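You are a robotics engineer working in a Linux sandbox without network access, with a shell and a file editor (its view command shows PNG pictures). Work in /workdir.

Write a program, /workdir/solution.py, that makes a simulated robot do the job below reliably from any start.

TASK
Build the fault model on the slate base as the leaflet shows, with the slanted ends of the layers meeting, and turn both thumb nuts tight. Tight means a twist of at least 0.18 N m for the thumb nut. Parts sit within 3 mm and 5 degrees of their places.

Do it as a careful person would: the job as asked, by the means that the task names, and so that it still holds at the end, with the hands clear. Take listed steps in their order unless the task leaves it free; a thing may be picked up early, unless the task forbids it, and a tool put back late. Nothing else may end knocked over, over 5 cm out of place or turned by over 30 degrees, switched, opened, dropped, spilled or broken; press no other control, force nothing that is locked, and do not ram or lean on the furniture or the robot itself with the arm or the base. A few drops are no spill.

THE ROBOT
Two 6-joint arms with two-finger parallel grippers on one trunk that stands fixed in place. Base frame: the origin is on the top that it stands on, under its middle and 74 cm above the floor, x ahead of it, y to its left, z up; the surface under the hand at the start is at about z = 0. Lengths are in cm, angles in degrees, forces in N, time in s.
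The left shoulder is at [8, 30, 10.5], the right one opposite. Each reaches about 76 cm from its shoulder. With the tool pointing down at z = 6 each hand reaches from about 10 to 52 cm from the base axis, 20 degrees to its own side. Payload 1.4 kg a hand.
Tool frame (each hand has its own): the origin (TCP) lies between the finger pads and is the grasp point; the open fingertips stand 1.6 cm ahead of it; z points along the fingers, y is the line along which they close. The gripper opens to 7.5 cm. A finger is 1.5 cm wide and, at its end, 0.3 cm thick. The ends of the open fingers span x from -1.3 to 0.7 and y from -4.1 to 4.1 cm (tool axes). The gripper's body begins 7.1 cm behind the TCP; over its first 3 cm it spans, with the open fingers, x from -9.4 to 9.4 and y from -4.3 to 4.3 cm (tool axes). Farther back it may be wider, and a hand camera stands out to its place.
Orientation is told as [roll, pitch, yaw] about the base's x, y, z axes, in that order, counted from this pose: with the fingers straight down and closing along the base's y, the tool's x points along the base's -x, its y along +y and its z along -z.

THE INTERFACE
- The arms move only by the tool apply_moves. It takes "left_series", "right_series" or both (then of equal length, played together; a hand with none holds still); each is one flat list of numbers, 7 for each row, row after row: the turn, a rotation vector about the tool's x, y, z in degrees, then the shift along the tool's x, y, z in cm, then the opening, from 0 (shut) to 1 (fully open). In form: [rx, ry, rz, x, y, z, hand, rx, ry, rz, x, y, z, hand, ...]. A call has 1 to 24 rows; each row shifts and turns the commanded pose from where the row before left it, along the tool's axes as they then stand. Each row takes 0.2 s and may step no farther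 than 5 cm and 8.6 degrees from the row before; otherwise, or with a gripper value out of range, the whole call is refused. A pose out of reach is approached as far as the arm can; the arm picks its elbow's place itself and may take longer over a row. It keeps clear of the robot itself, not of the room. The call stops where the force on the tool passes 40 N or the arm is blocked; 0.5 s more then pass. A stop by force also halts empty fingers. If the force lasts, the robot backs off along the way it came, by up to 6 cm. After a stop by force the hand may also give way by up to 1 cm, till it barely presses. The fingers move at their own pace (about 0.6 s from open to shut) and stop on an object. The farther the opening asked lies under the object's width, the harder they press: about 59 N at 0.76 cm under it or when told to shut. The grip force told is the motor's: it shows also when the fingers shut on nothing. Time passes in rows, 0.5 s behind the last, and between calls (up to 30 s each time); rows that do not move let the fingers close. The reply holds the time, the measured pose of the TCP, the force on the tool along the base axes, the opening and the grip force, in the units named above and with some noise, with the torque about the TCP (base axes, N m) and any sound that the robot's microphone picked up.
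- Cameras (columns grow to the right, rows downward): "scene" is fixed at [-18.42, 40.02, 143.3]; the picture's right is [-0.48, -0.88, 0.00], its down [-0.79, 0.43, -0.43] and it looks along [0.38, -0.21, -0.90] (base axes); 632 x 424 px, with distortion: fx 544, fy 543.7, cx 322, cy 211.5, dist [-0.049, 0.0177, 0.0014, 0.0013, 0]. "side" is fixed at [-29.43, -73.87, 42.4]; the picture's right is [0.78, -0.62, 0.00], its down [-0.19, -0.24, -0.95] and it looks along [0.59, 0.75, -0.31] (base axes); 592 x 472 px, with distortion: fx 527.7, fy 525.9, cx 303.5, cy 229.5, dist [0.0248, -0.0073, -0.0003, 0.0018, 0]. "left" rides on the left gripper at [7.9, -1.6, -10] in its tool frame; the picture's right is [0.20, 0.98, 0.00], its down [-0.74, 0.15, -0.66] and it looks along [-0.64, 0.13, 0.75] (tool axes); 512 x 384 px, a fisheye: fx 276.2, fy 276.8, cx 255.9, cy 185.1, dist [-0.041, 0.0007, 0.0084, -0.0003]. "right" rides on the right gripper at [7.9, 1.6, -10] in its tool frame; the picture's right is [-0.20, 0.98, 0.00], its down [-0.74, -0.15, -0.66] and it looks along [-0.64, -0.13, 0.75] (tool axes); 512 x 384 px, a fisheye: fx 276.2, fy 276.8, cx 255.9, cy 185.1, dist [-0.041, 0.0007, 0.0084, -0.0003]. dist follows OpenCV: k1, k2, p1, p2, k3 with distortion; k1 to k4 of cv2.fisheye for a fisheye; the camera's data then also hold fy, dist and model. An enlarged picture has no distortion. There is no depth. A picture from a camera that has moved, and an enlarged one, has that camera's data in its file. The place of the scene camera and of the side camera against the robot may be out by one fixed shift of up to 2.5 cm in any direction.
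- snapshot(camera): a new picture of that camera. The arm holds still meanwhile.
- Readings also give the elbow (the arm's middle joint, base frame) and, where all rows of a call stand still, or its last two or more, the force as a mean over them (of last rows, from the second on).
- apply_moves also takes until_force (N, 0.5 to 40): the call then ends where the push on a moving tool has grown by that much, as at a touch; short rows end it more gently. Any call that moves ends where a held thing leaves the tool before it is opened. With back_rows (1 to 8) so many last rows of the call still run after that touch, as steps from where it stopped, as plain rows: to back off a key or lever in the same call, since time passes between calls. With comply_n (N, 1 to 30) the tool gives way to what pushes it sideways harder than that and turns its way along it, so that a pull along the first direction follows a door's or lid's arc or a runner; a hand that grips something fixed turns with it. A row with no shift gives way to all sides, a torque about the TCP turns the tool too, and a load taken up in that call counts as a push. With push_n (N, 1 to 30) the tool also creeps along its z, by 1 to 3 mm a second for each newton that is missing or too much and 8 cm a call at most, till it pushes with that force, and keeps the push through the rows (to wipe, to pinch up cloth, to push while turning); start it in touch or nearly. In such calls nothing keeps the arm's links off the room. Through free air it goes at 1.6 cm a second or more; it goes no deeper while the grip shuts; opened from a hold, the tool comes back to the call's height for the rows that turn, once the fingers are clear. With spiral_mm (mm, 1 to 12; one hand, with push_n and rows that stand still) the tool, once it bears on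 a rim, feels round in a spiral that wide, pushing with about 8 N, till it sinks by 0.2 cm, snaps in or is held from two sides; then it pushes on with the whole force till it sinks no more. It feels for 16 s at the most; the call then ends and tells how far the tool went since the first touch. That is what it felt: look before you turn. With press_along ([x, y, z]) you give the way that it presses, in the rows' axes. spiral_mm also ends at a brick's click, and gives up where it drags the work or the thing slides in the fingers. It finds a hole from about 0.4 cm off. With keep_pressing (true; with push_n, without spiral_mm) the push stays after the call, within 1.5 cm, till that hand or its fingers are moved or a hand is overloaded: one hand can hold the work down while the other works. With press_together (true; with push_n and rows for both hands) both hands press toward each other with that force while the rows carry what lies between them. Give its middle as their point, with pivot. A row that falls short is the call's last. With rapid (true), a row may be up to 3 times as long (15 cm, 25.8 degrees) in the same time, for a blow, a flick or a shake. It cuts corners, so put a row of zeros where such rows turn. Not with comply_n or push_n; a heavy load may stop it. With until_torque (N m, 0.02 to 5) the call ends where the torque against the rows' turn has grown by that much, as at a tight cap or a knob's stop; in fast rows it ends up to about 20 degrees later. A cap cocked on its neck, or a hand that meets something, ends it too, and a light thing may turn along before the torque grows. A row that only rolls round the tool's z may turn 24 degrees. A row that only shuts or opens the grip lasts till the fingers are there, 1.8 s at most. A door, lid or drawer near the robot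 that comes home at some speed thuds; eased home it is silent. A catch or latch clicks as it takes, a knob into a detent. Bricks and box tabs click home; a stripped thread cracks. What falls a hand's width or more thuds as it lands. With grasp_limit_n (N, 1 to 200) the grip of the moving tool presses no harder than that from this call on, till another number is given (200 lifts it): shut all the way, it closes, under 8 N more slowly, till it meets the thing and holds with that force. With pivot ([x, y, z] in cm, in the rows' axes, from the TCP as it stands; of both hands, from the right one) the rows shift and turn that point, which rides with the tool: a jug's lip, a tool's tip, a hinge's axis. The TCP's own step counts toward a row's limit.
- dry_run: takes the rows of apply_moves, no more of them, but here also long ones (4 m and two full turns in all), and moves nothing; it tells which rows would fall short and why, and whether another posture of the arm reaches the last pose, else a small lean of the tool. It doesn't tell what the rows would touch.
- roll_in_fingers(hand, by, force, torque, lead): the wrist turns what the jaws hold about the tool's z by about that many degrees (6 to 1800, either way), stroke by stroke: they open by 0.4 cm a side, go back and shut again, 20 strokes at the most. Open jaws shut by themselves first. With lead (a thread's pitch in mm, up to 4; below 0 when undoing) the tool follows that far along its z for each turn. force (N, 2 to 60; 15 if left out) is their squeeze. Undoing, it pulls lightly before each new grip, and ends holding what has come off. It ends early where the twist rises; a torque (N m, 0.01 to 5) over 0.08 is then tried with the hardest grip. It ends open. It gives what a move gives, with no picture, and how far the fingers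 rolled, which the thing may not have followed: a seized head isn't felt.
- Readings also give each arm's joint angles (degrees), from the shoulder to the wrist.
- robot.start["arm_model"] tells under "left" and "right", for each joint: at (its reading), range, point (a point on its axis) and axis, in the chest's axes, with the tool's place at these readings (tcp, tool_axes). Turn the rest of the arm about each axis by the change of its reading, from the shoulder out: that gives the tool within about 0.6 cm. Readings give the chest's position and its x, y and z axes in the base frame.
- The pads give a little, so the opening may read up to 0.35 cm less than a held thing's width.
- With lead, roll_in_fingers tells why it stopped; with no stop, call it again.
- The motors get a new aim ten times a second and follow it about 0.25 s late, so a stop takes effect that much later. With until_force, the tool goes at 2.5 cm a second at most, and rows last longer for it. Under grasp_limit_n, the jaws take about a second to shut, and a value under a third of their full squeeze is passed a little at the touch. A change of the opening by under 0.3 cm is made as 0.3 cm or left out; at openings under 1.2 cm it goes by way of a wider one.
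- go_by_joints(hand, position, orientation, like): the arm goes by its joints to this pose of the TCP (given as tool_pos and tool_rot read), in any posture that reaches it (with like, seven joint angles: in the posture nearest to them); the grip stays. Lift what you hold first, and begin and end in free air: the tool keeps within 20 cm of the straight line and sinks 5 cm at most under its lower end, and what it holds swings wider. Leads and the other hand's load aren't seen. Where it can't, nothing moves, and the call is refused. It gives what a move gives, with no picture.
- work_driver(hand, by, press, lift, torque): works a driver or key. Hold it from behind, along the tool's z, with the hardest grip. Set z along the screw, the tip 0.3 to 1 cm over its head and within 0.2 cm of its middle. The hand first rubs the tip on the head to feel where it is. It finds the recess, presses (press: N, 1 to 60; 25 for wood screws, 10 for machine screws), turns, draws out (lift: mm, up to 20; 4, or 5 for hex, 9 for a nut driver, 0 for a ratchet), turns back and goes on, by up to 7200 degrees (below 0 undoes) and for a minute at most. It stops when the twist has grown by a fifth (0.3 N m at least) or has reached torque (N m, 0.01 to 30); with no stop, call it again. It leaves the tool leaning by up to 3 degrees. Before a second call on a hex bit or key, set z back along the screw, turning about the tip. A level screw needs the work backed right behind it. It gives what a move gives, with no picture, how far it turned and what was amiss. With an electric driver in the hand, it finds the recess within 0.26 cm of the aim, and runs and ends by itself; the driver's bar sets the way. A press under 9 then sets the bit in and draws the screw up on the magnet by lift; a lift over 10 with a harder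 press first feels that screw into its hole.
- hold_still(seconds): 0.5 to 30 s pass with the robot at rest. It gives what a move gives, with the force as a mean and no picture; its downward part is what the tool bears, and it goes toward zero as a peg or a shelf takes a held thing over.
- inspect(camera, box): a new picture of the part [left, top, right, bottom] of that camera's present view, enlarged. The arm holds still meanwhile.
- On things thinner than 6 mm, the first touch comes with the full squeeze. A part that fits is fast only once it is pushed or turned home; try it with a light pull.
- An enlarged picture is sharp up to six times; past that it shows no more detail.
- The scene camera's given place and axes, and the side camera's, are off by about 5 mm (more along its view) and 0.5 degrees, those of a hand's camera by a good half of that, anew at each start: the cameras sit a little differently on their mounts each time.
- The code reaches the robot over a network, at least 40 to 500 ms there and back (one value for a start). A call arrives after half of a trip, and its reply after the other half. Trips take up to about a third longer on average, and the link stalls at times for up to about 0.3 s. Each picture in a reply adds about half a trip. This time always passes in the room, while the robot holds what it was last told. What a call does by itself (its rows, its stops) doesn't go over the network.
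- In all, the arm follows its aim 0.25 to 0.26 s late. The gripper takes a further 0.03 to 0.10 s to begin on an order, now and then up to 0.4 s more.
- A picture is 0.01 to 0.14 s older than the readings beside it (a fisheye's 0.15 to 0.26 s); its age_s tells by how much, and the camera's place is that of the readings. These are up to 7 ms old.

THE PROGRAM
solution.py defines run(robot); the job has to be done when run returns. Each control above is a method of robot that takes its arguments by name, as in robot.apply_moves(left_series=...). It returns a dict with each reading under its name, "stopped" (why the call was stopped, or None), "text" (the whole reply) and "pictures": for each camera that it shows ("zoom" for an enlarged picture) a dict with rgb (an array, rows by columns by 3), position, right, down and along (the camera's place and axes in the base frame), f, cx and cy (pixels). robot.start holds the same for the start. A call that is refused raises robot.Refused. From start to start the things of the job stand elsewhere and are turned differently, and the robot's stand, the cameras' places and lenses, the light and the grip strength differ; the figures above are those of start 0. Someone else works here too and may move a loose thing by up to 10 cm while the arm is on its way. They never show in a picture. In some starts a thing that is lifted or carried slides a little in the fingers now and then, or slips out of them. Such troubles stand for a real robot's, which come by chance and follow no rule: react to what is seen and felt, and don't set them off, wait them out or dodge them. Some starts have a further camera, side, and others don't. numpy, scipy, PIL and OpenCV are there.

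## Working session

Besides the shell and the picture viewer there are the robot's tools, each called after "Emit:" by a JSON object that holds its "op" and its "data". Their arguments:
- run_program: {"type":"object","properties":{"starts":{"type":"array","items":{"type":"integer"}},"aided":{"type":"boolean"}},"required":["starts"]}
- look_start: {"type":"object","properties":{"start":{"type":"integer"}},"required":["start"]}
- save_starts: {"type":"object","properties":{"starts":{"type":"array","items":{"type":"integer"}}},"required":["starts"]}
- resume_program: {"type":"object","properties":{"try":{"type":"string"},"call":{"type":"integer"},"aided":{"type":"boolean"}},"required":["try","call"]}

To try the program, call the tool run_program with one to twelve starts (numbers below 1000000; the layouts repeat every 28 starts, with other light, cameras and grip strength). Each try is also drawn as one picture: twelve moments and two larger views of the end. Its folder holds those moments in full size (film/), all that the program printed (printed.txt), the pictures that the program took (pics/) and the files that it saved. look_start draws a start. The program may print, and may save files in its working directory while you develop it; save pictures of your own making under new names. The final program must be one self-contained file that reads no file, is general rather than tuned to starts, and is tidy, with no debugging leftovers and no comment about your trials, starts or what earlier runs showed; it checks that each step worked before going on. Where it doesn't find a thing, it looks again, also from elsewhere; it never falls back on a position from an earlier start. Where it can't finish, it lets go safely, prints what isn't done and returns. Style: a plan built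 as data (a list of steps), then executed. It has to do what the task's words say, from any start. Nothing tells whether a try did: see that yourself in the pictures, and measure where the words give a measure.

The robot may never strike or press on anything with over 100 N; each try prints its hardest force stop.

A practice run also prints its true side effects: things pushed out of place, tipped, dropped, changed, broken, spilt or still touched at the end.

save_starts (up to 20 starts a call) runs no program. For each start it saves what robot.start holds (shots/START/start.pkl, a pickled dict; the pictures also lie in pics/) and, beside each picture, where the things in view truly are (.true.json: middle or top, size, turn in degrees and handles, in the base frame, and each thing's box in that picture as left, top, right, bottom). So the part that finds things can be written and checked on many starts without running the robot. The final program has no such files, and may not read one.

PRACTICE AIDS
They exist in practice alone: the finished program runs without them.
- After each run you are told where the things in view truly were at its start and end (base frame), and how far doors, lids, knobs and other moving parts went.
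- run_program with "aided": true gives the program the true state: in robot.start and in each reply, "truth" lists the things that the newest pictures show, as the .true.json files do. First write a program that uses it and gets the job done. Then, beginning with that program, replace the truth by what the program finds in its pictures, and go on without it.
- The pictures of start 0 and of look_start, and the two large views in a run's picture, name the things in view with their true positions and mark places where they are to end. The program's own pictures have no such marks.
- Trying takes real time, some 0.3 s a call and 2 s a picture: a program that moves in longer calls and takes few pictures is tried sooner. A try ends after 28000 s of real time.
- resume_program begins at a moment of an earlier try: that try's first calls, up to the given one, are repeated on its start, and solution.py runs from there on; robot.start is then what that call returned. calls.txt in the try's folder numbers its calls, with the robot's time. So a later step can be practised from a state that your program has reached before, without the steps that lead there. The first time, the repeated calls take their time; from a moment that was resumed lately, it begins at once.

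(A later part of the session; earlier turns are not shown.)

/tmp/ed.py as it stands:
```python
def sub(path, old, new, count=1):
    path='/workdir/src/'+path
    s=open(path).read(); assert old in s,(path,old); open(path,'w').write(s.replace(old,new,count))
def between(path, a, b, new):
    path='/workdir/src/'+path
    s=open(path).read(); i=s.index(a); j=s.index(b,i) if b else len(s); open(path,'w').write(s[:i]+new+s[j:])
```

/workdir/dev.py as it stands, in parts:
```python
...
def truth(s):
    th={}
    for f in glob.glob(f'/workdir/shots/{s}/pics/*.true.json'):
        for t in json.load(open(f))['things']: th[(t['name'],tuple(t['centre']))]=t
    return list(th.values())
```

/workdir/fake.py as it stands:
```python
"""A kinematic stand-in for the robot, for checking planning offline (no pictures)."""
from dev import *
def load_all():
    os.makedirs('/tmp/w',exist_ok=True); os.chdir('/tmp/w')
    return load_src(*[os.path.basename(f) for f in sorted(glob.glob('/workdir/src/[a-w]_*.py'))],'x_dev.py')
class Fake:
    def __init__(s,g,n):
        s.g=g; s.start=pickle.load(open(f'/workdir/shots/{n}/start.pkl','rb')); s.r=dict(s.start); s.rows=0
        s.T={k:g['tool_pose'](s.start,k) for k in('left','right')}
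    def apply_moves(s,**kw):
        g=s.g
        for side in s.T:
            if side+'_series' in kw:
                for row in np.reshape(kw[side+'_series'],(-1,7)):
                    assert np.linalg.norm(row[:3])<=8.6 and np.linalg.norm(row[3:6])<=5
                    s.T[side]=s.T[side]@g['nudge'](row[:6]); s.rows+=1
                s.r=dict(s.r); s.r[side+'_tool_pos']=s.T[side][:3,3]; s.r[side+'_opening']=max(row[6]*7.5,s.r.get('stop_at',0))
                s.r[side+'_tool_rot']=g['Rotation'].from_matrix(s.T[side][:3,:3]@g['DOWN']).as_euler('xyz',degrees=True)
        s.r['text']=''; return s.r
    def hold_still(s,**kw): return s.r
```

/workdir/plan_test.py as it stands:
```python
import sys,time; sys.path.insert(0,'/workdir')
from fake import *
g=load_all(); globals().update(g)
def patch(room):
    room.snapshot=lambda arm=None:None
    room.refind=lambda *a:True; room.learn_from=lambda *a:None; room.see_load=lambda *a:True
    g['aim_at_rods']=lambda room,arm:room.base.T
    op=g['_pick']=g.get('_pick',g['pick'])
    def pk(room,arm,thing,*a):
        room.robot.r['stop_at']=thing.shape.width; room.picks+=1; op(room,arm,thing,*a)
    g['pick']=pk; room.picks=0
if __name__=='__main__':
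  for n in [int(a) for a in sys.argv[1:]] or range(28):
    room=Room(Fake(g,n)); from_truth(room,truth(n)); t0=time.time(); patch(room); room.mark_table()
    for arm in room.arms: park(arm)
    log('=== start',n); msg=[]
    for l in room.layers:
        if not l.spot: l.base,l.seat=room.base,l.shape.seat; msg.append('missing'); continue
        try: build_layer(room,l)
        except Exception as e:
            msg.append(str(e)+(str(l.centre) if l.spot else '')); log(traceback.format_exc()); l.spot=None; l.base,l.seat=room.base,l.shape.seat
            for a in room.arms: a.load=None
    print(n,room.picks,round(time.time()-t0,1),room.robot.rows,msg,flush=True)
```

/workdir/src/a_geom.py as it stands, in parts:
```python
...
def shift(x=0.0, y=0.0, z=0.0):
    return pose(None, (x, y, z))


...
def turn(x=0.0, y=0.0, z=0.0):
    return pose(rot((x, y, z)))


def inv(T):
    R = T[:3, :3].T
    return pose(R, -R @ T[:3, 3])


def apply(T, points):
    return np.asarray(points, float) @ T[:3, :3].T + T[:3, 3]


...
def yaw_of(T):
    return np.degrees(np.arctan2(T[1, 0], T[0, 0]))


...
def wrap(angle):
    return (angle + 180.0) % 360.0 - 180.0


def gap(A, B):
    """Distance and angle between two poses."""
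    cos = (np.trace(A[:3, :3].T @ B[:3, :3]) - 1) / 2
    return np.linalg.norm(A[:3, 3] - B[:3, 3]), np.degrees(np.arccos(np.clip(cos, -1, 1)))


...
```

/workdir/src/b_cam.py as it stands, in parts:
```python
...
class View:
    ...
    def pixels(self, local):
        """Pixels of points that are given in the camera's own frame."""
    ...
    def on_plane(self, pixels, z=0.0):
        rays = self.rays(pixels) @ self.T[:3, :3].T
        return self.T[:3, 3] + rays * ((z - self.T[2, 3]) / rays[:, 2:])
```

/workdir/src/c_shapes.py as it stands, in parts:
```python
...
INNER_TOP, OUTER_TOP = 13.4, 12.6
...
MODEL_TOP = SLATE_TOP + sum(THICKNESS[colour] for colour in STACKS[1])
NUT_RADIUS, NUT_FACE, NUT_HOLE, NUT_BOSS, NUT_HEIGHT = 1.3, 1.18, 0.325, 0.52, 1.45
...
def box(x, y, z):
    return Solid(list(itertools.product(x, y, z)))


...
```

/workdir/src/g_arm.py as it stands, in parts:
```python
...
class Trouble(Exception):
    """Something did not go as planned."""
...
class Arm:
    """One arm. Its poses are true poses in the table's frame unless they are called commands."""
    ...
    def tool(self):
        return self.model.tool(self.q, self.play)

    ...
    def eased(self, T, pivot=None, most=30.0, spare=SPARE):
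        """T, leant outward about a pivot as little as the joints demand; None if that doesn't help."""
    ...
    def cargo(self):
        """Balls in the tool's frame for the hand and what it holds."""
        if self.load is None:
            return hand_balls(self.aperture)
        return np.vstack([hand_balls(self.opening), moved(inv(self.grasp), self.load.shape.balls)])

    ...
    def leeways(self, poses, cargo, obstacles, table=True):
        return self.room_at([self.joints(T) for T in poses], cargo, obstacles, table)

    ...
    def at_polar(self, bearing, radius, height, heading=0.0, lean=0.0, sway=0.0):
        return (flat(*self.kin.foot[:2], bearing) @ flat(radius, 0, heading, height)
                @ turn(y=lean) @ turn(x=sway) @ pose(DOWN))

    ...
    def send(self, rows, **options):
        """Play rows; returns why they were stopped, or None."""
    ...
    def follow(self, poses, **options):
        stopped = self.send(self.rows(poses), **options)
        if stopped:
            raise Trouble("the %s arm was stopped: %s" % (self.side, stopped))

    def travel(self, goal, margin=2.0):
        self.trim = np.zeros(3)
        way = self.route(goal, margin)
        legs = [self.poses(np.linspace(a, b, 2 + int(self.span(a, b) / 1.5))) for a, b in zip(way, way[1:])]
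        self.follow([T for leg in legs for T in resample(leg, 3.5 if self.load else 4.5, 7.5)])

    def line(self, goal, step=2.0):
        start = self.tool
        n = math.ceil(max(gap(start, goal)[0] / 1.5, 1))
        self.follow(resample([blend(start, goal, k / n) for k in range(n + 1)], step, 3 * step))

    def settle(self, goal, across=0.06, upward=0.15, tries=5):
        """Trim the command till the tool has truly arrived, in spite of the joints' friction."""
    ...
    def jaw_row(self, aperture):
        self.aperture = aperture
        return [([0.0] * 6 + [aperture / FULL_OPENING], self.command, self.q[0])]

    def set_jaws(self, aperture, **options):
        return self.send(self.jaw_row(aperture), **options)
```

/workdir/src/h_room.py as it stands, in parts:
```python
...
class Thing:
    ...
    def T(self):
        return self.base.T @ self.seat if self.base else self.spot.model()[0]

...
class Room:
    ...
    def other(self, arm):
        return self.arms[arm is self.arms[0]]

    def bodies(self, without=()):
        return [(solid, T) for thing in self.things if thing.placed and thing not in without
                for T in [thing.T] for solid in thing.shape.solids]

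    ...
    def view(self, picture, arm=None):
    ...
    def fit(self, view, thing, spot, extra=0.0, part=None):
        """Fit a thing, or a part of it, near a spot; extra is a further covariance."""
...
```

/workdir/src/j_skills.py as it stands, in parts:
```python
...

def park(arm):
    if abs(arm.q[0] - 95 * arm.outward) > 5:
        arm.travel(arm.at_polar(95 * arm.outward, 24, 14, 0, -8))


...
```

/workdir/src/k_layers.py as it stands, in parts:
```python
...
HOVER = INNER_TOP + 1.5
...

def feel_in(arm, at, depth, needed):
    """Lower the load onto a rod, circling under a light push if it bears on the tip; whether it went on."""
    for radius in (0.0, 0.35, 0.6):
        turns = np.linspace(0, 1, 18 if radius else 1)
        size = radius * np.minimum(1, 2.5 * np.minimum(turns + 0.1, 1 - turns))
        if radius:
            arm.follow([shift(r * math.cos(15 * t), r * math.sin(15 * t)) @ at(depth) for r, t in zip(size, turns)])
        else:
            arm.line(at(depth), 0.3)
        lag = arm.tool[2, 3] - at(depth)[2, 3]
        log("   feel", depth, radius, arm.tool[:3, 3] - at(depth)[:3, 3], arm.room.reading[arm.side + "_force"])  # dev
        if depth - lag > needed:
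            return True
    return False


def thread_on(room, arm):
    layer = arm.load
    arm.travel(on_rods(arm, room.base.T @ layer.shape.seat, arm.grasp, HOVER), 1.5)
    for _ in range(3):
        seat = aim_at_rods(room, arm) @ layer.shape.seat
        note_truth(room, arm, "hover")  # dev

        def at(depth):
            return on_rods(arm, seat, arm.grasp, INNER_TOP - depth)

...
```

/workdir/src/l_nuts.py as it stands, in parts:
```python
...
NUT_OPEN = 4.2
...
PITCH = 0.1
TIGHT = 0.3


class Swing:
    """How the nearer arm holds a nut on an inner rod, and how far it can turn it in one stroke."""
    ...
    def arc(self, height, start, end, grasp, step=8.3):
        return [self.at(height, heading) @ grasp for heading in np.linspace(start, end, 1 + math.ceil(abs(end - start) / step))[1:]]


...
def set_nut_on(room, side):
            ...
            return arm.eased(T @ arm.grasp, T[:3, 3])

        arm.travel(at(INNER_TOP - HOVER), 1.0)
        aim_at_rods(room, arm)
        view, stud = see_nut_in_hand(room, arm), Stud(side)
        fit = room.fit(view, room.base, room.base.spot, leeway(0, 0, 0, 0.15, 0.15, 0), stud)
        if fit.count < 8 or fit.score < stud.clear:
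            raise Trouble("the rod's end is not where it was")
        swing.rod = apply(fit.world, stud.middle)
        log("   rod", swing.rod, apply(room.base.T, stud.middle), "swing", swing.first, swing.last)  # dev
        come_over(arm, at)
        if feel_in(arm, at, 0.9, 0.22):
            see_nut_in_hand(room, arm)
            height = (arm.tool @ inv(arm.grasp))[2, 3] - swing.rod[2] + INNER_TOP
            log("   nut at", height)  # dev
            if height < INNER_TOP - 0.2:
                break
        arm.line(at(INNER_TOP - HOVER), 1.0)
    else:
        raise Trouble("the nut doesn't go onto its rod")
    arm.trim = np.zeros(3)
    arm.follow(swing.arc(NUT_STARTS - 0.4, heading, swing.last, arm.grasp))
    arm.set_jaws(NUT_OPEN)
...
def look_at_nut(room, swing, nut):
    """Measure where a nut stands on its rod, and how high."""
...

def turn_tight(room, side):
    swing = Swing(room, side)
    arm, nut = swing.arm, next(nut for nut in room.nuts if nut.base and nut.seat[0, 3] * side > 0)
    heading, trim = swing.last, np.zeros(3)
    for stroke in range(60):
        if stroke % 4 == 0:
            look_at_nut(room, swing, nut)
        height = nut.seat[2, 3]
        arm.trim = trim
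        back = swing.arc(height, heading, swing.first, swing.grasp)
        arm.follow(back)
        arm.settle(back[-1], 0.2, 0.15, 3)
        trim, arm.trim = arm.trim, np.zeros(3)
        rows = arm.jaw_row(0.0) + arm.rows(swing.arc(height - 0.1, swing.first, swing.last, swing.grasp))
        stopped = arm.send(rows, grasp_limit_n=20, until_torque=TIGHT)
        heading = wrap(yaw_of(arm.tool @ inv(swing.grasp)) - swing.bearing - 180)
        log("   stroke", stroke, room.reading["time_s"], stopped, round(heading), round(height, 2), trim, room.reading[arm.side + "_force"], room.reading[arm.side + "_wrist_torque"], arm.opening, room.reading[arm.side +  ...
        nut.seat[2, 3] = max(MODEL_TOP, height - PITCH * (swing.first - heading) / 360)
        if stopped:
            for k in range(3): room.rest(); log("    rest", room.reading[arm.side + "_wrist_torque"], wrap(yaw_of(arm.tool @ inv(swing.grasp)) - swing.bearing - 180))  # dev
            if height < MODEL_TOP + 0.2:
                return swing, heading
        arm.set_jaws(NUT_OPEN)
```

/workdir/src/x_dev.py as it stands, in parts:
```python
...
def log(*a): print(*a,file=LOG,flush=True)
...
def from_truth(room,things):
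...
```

```bash
cd /workdir; cat $(ls -d runs/* | tail -1)/log.txt | cut -c1-250
```

```text
      fit 1 left thumb nut 0.88 105
   nut seen [36.5   2.28 12.43] thought [36.28  2.13  0.  ] 12.399999999999999
shut [([36.8, -3.1, 6.7], -85.0), ([36.3, 2.1, 13.2], -87.0)] [0.4, -1.5, 1.6] [0.02, 0.03, 0.02] 55.0 2.47
fast [([36.8, -3.1, 6.7], -85.0), ([36.3, 2.1, 13.1], 153.0)] [-5.7, 1.8, -0.8] [-0.17, -0.38, 0.08] 54.9 2.47
open [([36.8, -3.1, 6.7], -85.0), ([36.3, 2.1, 13.1], 153.0)] [-0.4, -0.1, -0.9] [-0.02, 0.0, 0.04] 0.0 4.16
      fit 2 left thumb nut 0.87 105
   nut seen [36.47  2.23 12.38] thought [36.5   2.28 12.43] 12.425952171367491
shut [([36.8, -3.1, 6.7], -85.0), ([36.3, 2.1, 13.1], 153.0)] [-0.6, -0.6, 1.6] [-0.14, -0.03, 0.01] 55.1 2.47
fast [([36.8, -3.1, 6.7], -85.0), ([36.3, 2.1, 13.1], 33.0)] [-0.9, 0.1, -0.8] [-0.07, 0.2, 0.08] 54.7 2.47
open [([36.8, -3.1, 6.7], -85.0), ([36.3, 2.1, 13.1], 33.0)] [-1.6, 0.5, -1.4] [0.0, -0.03, 0.01] 0.0 4.16
      fit 3 left thumb nut 0.87 105
   nut seen [36.47  2.25 12.34] thought [36.47  2.23 12.38] 12.399999999999999
shut [([36.8, -3.1, 6.7], -85.0), ([36.3, 2.1, 13.1], 33.0)] [-1.8, 2.0, -0.6] [-0.14, -0.05, 0.01] 55.3 2.47
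h 45.0 46.0 [([36.8, -3.1, 6.7], -85.0), ([36.3, 2.1, 13.1], 19.0)] [1.7, -1.6, 0.4] [-0.26, -0.07, 0.14] 55.0 2.47
h 30.0 31.4 [([36.8, -3.1, 6.7], -85.0), ([36.3, 2.1, 13.1], 5.0)] [1.1, -0.5, -0.1] [-0.18, 0.03, 0.18] 55.0 2.47
h 15.0 16.6 [([36.8, -3.1, 6.7], -85.0), ([36.3, 2.1, 13.1], -10.0)] [0.5, -1.5, 2.0] [-0.02, -0.03, 0.23] 54.8 2.47
h 0.0 2.3 [([36.8, -3.1, 6.7], -85.0), ([36.3, 2.1, 13.1], -24.0)] [1.2, -1.9, 0.5] [-0.02, 0.1, 0.39] 55.0 2.47
h -15.0 -12.7 [([36.8, -3.1, 6.7], -85.0), ([36.3, 2.1, 13.1], -38.0)] [-2.1, 0.0, 0.1] [0.05, 0.03, 0.38] 55.1 2.47
h -30.0 -27.3 [([36.8, -3.1, 6.7], -85.0), ([36.3, 2.1, 13.1], -52.0)] [-1.7, -1.9, 0.8] [0.08, 0.1, 0.48] 55.5 2.47
h -45.0 -41.8 [([36.8, -3.1, 6.7], -85.0), ([36.3, 2.1, 13.1], -65.0)] [-1.1, -0.2, -0.5] [0.09, 0.17, 0.54] 55.0 2.47
h -60.0 -58.1 [([36.8, -3.1, 6.7], -85.0), ([36.3, 2.1, 13.1], -70.0)] [-4.4, 0.3, -0.2] [-0.01, -0.2, 0.4] 54.9 2.52
open [([36.8, -3.1, 6.7], -85.0), ([36.3, 2.1, 13.1], -70.0)] [-0.2, -0.3, 0.9] [-0.01, -0.04, 0.02] 0.0 4.21
      fit 4 left thumb nut 0.88 105
   nut seen [36.47  2.25 12.32] thought [36.47  2.25 12.34] 12.399999999999999
shut [([36.8, -3.1, 6.7], -85.0), ([36.3, 2.1, 13.1], -70.0)] [0.1, -0.8, 2.4] [0.15, 0.05, -0.03] 54.9 2.52
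h 45.0 47.2 [([36.8, -3.1, 6.7], -85.0), ([36.3, 2.1, 13.1], -70.0)] [1.2, -2.4, -0.3] [0.17, 0.01, 0.32] 55.4 2.44
h 30.0 33.3 [([36.8, -3.1, 6.7], -85.0), ([36.3, 2.1, 13.1], -75.0)] [1.2, -3.7, 2.2] [0.27, -0.02, 0.54] 54.9 2.5
h 15.0 16.7 [([36.8, -3.1, 6.7], -85.0), ([36.3, 2.1, 13.1], -75.0)] [-0.1, -0.6, 0.3] [0.0, 0.05, 0.24] 55.0 2.44
h 0.0 3.5 [([36.8, -3.1, 6.7], -85.0), ([36.3, 2.1, 13.1], -76.0)] [0.8, -2.3, -0.8] [0.24, -0.06, 0.59] 55.9 2.47
open [([36.8, -3.1, 6.7], -85.0), ([36.3, 2.1, 13.1], -76.0)] [0.3, -0.4, 0.6] [0.0, -0.06, 0.05] 0.1 4.16
```

```bash
cd /workdir && python3 - <<'Q'
import sys; sys.path.insert(0,'/tmp')
from ed import *
between('k_layers.py','def feel_in(','def thread_on','''def feel_in(arm, at, depth, needed):
    """Lower the load onto a rod, in widening circles under a light push if it bears on the tip; whether it went on."""
    def sunk():
        log("   feel", depth, arm.tool[:3, 3] - at(depth)[:3, 3], arm.room.reading[arm.side + "_force"])  # dev
        return depth - (arm.tool[2, 3] - at(depth)[2, 3]) > needed

    arm.line(at(depth), 0.3)
    if sunk():
        return True
    for radius in (0.2, 0.35, 0.5, 0.65):
        arm.follow([turn(z=360 * t) @ shift(radius + 0.15 * t) @ turn(z=-360 * t) @ at(depth) for t in np.linspace(0, 1, 10)])
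        if sunk():
            break
    arm.follow([at(depth)] * 2)
    return sunk()


''')
sub('l_nuts.py','swing.rod = apply(fit.world, stud.middle)','swing.rod = view.on_plane(view.pixels(apply(fit.T, stud.middle)), INNER_TOP)[0]')
sub('l_nuts.py','log("   rod", swing.rod,','log("   rod", swing.rod, apply(fit.world, stud.middle),')
sub('l_nuts.py',' - swing.rod[2] + INNER_TOP\n','\n')
sub('l_nuts.py','TIGHT = 0.3\n','TWIST_AIM, TWIST_ENOUGH = 0.38, 0.27\n')
between('l_nuts.py','def turn_tight',None,'''def stroke(room, swing, height):
    """Grip the nut and turn it once, in short steps when it gets hard; gives the heading reached and the twist."""
    arm = swing.arm

    def twist():
        return room.reading[arm.side + "_wrist_torque"][2]

    rows = arm.jaw_row(0.0) + arm.rows(swing.arc(height, swing.first, swing.last, swing.grasp))
    stopped = arm.send(rows, until_torque=0.2)
    heading, most = wrap(yaw_of(arm.tool @ inv(swing.grasp)) - swing.bearing - 180), twist()
    if abs(arm.opening - 2 * NUT_RADIUS) > 0.4:
        raise Trouble("the fingers are off the nut")
    while stopped and most < TWIST_AIM and heading > swing.last + 4:
        heading -= 8
        arm.follow([swing.at(height, heading) @ swing.grasp])
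        most = max(most, twist())
        log("     step", heading, twist())  # dev
    log("   stroke", room.reading["time_s"], stopped, round(heading), round(height, 2), room.reading[arm.side + "_force"], room.reading[arm.side + "_wrist_torque"], arm.opening, room.reading[arm.side + "_gripper_force"])  # dev
    arm.set_jaws(NUT_OPEN)
    return heading, most


def turn_tight(room, side):
    swing = Swing(room, side)
    arm, nut = swing.arm, next(nut for nut in room.nuts if nut.base and nut.seat[0, 3] * side > 0)
    if gap(arm.tool, swing.at(nut.seat[2, 3], swing.last) @ swing.grasp)[0] > 1.5:
        park(room.other(arm))
        arm.aperture = NUT_OPEN
        arm.travel(arm.eased(swing.at(HOVER + 1, 0) @ swing.grasp), 1.5)
        look_at_nut(room, swing, nut)
        arm.line(swing.at(nut.seat[2, 3], 0) @ swing.grasp, 1.0)
    heading = wrap(yaw_of(arm.tool @ inv(swing.grasp)) - swing.bearing - 180)
    trim, twists = np.zeros(3), [0.0]
    while twists[-1] < TWIST_AIM and min(twists[-2:]) < TWIST_ENOUGH:
        if len(twists) > 50:
            raise Trouble("the nut doesn't get tight")
        arm.trim = trim
        arm.follow(swing.arc(nut.seat[2, 3], heading, swing.first, swing.grasp))
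        if len(twists) % 5 == 1:
            look_at_nut(room, swing, nut)
        height = nut.seat[2, 3]
        arm.settle(swing.at(height, swing.first) @ swing.grasp, 0.15, 0.15, 3)
        trim, arm.trim = arm.trim, np.zeros(3)
        heading, twist = stroke(room, swing, height - 0.05)
        nut.seat[2, 3] = max(MODEL_TOP, height - PITCH * (swing.first - heading) / 360)
        twists.append(twist)
    look_at_nut(room, swing, nut)
    arm.line(arm.eased(shift(z=2.5) @ arm.tool), 1.0)
    if nut.seat[2, 3] > MODEL_TOP + 0.25:
        raise Trouble("the nut binds before it is down")
''')
sub('j_skills.py','''def park(arm):
    if abs(arm.q[0] - 95 * arm.outward) > 5:
        arm.travel(arm.at_polar(95 * arm.outward, 24, 14, 0, -8))
''','''def park(arm, bearing=95):
    if abs(arm.q[0] - bearing * arm.outward) > 5:
        arm.travel(arm.at_polar(bearing * arm.outward, 24, 14, 0, -8))


def clear_out(room):
    """Swing both arms aside, above whatever may stand before the robot."""
    room.fixtures.append((box((22, 90), (-36, 36), (0, INNER_TOP + 0.2)), np.eye(4)))
    for arm in room.arms:
        arm.line(arm.eased(shift(z=max(0.1, INNER_TOP + 5 - arm.tool[2, 3])) @ arm.tool))
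    for arm in room.arms:
        park(arm)
    room.fixtures.pop()
''')
Q
grep -n "turn(z=360" src/k_layers.py; cat > /tmp/t6.py <<'Q'
import sys; sys.path.insert(0,'/workdir')
from plan_test import *
for n in range(28):
    room=Room(Fake(g,n)); real=Room(Fake(g,n)); from_truth(real,truth(n)); obs=real.bodies()
    rec={'left':[],'right':[]}; orig=Arm.follow
    def fo(self,poses,**k): rec[self.side]+=list(poses); orig(self,poses,**k)
    Arm.follow=fo; st=[(a.tool[:3,3].round().tolist(),round(a.q[5])) for a in room.arms]; s0=[a.leeways([a.tool],a.cargo(),obs)[0].round(1) for a in room.arms]
    clear_out(room); Arm.follow=orig
    print(n,st,np.array(s0),np.array([a.leeways(rec[a.side],a.cargo(),obs).min() for a in room.arms]),room.robot.rows, real.leaflet.T[:2,3], round(yaw_of(real.leaflet.T)))
Q
python3 /tmp/t6.py
```

```text
73:        arm.follow([turn(z=360 * t) @ shift(radius + 0.15 * t) @ turn(z=-360 * t) @ at(depth) for t in np.linspace(0, 1, 10)])
0 [([40.0, 30.0, 12.0], 0), ([39.0, -30.0, 12.0], -1)] [4.6 8.1] [4.64 7.69] 42 [62.7  7.4] -94
1 [([40.0, 30.0, 12.0], 0), ([30.0, -30.0, 12.0], 0)] [9.3 3.1] [7.68 3.37] 43 [ 62.3 -19.9] -79
2 [([40.0, 30.0, 11.0], 0), ([40.0, -30.0, 12.0], 0)] [8.  3.5] [7.68 3.5 ] 42 [ 61.3 -17.4] -85
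3 [([40.0, 30.0, 11.0], 0), ([40.0, -30.0, 12.0], 0)] [7.  7.9] [6.96 7.68] 42 [61.9  7.8] -90
4 [([40.0, 30.0, 11.0], 0), ([40.0, -30.0, 12.0], 0)] [0.9 8.7] [1.2  7.69] 42 [58.9 32.6] -86Traceback (most recent call last):
  File "/tmp/t6.py", line 9, in <module>
    print(n,st,np.array(s0),np.array([a.leeways(rec[a.side],a.cargo(),obs).min() for a in room.arms]),room.robot.rows, real.leaflet.T[:2,3], round(yaw_of(real.leaflet.T)))
                                                                                                                       ^^^^^^^^^^^^^^
  File "h_room.py", line 17, in T
AttributeError: 'NoneType' object has no attribute 'model'
```

```bash
cd /workdir && ls && wc -l src/*.py && cat build.sh && cat src/a_geom.py src/b_cam.py
```

```text
ba.py
build.sh
dev.py
fake.py
mont.py
pics
plan_test.py
runs
shots
solution.py
src
start0
t_cal.py
tab.py
  154 src/a_geom.py
   60 src/b_cam.py
  217 src/c_shapes.py
  171 src/d_fit.py
   81 src/e_room.py
  180 src/f_calib.py
  252 src/g_arm.py
  140 src/h_room.py
   44 src/i_calibrate.py
  162 src/j_skills.py
  116 src/k_layers.py
  144 src/l_nuts.py
   40 src/x_base.py
   69 src/x_dev.py
   31 src/x_exp1.py
   28 src/x_exp2.py
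   38 src/x_exp3.py
   52 src/x_exp4.py
   21 src/x_exp5.py
   25 src/x_exp6.py
   45 src/x_exp7.py
   27 src/x_exp8.py
 2097 total
#!/bin/bash
# usage: build.sh files...   (a_.. to h_.. are always included)
cd /workdir/src; python3 - "$@" <<'Q'
import sys,glob
fs=sorted(glob.glob('[a-w]_*.py'))+sys.argv[1:]
open('/workdir/solution.py','w').write('\n\n'.join(open(f).read().rstrip('\n')+'\n' for f in fs))
Q
import cmath
import itertools
import math

import numpy as np
import cv2
from scipy import ndimage
from scipy.spatial import ConvexHull
from scipy.spatial.distance import cdist
from scipy.spatial.transform import Rotation

# ---------------------------------------------------------------- geometry
# A pose is a 4 x 4 matrix, in cm.

DOWN = np.diag([-1.0, 1.0, -1.0])
UP = np.array([0.0, 0.0, 1.0])


def pose(R=None, p=(0, 0, 0)):
    T = np.eye(4)
    if R is not None:
        T[:3, :3] = R
    T[:3, 3] = p
    return T


def shift(x=0.0, y=0.0, z=0.0):
    return pose(None, (x, y, z))


def rot(vector):
    """Rotation matrix of a rotation vector in degrees."""
    return cv2.Rodrigues(np.radians(np.asarray(vector, float)))[0]


def rotvec(R):
    return Rotation.from_matrix(R[:3, :3]).as_rotvec(degrees=True)


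def turn(x=0.0, y=0.0, z=0.0):
    return pose(rot((x, y, z)))


def inv(T):
    R = T[:3, :3].T
    return pose(R, -R @ T[:3, 3])


def apply(T, points):
    return np.asarray(points, float) @ T[:3, :3].T + T[:3, 3]


def flat(x, y, yaw, z=0.0):
    return pose(rot((0, 0, yaw)), (x, y, z))


def yaw_of(T):
    return np.degrees(np.arctan2(T[1, 0], T[0, 0]))


def tilt_of(T):
    return np.degrees(np.arccos(np.clip(T[2, 2], -1, 1)))


def wrap(angle):
    return (angle + 180.0) % 360.0 - 180.0


def gap(A, B):
    """Distance and angle between two poses."""
    cos = (np.trace(A[:3, :3].T @ B[:3, :3]) - 1) / 2
    return np.linalg.norm(A[:3, 3] - B[:3, 3]), np.degrees(np.arccos(np.clip(cos, -1, 1)))


def blend(A, B, t):
    R = A[:3, :3] @ rot(t * rotvec(A[:3, :3].T @ B[:3, :3]))
    return pose(R, (1 - t) * A[:3, 3] + t * B[:3, 3])


def tool_pose(reading, side):
    R = Rotation.from_euler("xyz", reading[side + "_tool_rot"], degrees=True).as_matrix()
    return pose(R @ DOWN, reading[side + "_tool_pos"])


class Kinematics:
    """One arm: a turning foot, three parallel hinges, a side hinge and a roll.

    Joint values count from the posture with the upper arm upright and the tool down.
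    """

    USED = [0, 1, 3, 4, 5, 6]
    ZERO = np.array([0.0, 0.0, 90.0, 90.0, 90.0, 0.0])
    AXES = np.array([[0, 0, 1], [0, 1, 0], [0, 1, 0], [0, 1, 0], [1, 0, 0], [0, 0, 1]], float)

    def __init__(self, model, chest):
        at = np.array(model["at"])[self.USED]
        T, points, signs = np.eye(4), [], []
        for k, i in enumerate(self.USED):
            point, axis = np.array(model["point"][i]) + chest, np.array(model["axis"][i])
            points.append(apply(T, point))
            signs.append(np.sign(T[:3, :3] @ axis @ self.AXES[k]))
            R = rot(axis * (self.ZERO[k] - at[k]))
            T = T @ pose(R, point - R @ point)
        self.signs = np.array(signs)
        self.limits = np.sort((np.array(model["range"])[self.USED] - self.ZERO[:, None]) * self.signs[:, None])
        self.points = np.array(points)
        self.points[:, 1] = points[0][1]
        self.points[4] = self.points[5] = (points[5][0], points[0][1], points[4][2])
        self.foot = self.points[0]
        self.home = pose(DOWN, apply(T, np.array(model["tcp"]) + chest))
        self.home[1, 3] = self.foot[1]
        self.wrist = apply(inv(self.home), self.points[4])

    def joints(self, reading):
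        return (np.array(reading)[self.USED] - self.ZERO) * self.signs

    def frames(self, q):
        """How each link is moved from the zero posture; q may hold many postures."""
        angle = np.radians(q)[..., None, None]
        K = np.cross(np.eye(3), self.AXES[:, None])
        R = np.eye(3) + np.sin(angle) * K + (1 - np.cos(angle)) * (K @ K)
        T = np.tile(np.eye(4), R.shape[:-2] + (1, 1))
        T[..., :3, :3], T[..., :3, 3] = R, self.points - (R @ self.points[:, :, None])[..., 0]
        for i in range(1, 6):
            T[..., i, :, :] = T[..., i - 1, :, :] @ T[..., i, :, :]
        return T

    def forward(self, q):
        return self.frames(q)[..., 5, :, :] @ self.home

    def inverse(self, T):
        """Joint values for a tool pose, or None where the arm is too short."""
        P = self.points
        W = T[:3, :3] @ self.wrist + T[:3, 3]
        dx, dy = W[0] - P[0, 0], W[1] - P[0, 1]
        swing = math.atan2(dy, dx)
        c, s = math.cos(swing), math.sin(swing)
        M = np.array([[c, s, 0], [-s, c, 0], [0, 0, 1]]) @ T[:3, :3] @ DOWN
        side = math.asin(max(-1.0, min(1.0, -M[1, 2])))
        pitch, roll = math.atan2(M[0, 2], M[2, 2]), math.atan2(M[1, 0], M[1, 1])
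        upper, fore, hand = (complex(d[2], d[0]) for d in np.diff(P[1:5], axis=0))
        reach = complex(W[2] - P[1, 2], math.hypot(dx, dy) - P[1, 0] + P[0, 0]) - hand * cmath.exp(1j * pitch)
        cos = (abs(reach) ** 2 - abs(upper) ** 2 - abs(fore) ** 2) / (2 * abs(upper) * abs(fore))
        if abs(cos) >= 1:
            return None
        elbow = math.acos(cos) - cmath.phase(fore / upper)
        shoulder = cmath.phase(reach / (upper + fore * cmath.exp(1j * elbow)))
        return np.degrees([swing, shoulder, elbow, pitch - shoulder - elbow, side, roll])

    def margin(self, q):
        """Degrees that the tightest joint has to spare; a nearly stretched elbow counts as tight."""
        if q is None:
            return -90.0
        return min((q - self.limits[:, 0]).min(), (self.limits[:, 1] - q).min(), q[2] + 62.0)
# ---------------------------------------------------------------- cameras


class View:
    """A picture with its lens; T is the camera's pose (x right, y down, z along)."""

    def __init__(self, picture):
        self.rgb = np.ascontiguousarray(picture["rgb"])
        self.levels = self.rgb.astype(np.float32)
        self.height, self.width = self.rgb.shape[:2]
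        u, _, v = np.linalg.svd(np.array([picture["right"], picture["down"], picture["along"]], float).T)
        self.T = pose(u @ v, picture["position"])
        self.f = np.array([picture["f"], picture.get("fy", picture["f"])], float)
        self.centre = np.array([picture["cx"], picture["cy"]], float)
        self.model = picture.get("model")
        self.dist = np.array(picture["dist"], float) if self.model else None
        self.blur = 1.0 if self.model else 1.3

    def pixels(self, local):
        """Pixels of points that are given in the camera's own frame."""
        local = np.asarray(local, float)
        xy, z = local[..., :2], local[..., 2:]
        if self.model == "fisheye":
            r = np.maximum(np.linalg.norm(xy, axis=-1, keepdims=True), 1e-9)
            a = np.arctan2(r, z)
            k, a2 = self.dist, a * a
            xy = xy / r * a * (1 + a2 * (k[0] + a2 * (k[1] + a2 * (k[2] + a2 * k[3]))))
        else:
            xy = xy / np.maximum(z, 1e-3)
            if self.model:
                k1, k2, p1, p2, k3 = self.dist
                x, y = xy[..., 0], xy[..., 1]
                r2 = x * x + y * y
                gain = 1 + r2 * (k1 + r2 * (k2 + r2 * k3))
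                xy = np.stack([x * gain + 2 * p1 * x * y + p2 * (r2 + 2 * x * x),
                               y * gain + p1 * (r2 + 2 * y * y) + 2 * p2 * x * y], -1)
        return xy * self.f + self.centre

    def project(self, points):
        return self.pixels(apply(inv(self.T), points))

    def rays(self, pixels):
        """Unit directions, in the camera's own frame, of pixels."""
        pixels = np.asarray(pixels, float).reshape(-1, 2)
        xy = (pixels - self.centre) / self.f
        if self.model == "fisheye":
            r = np.maximum(np.linalg.norm(xy, axis=1, keepdims=True), 1e-9)
            a, k = r.copy(), self.dist
            for _ in range(8):
                a2 = a * a
                a = r / (1 + a2 * (k[0] + a2 * (k[1] + a2 * (k[2] + a2 * k[3]))))
            return np.hstack([xy / r * np.sin(a), np.cos(a)])
        if self.model:
            xy = cv2.undistortPoints(xy[:, None], np.eye(3), self.dist)[:, 0]
        out = np.hstack([xy, np.ones((len(xy), 1))])
        return out / np.linalg.norm(out, axis=1, keepdims=True)

    def on_plane(self, pixels, z=0.0):
        rays = self.rays(pixels) @ self.T[:3, :3].T
        return self.T[:3, 3] + rays * ((z - self.T[2, 3]) / rays[:, 2:])
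```

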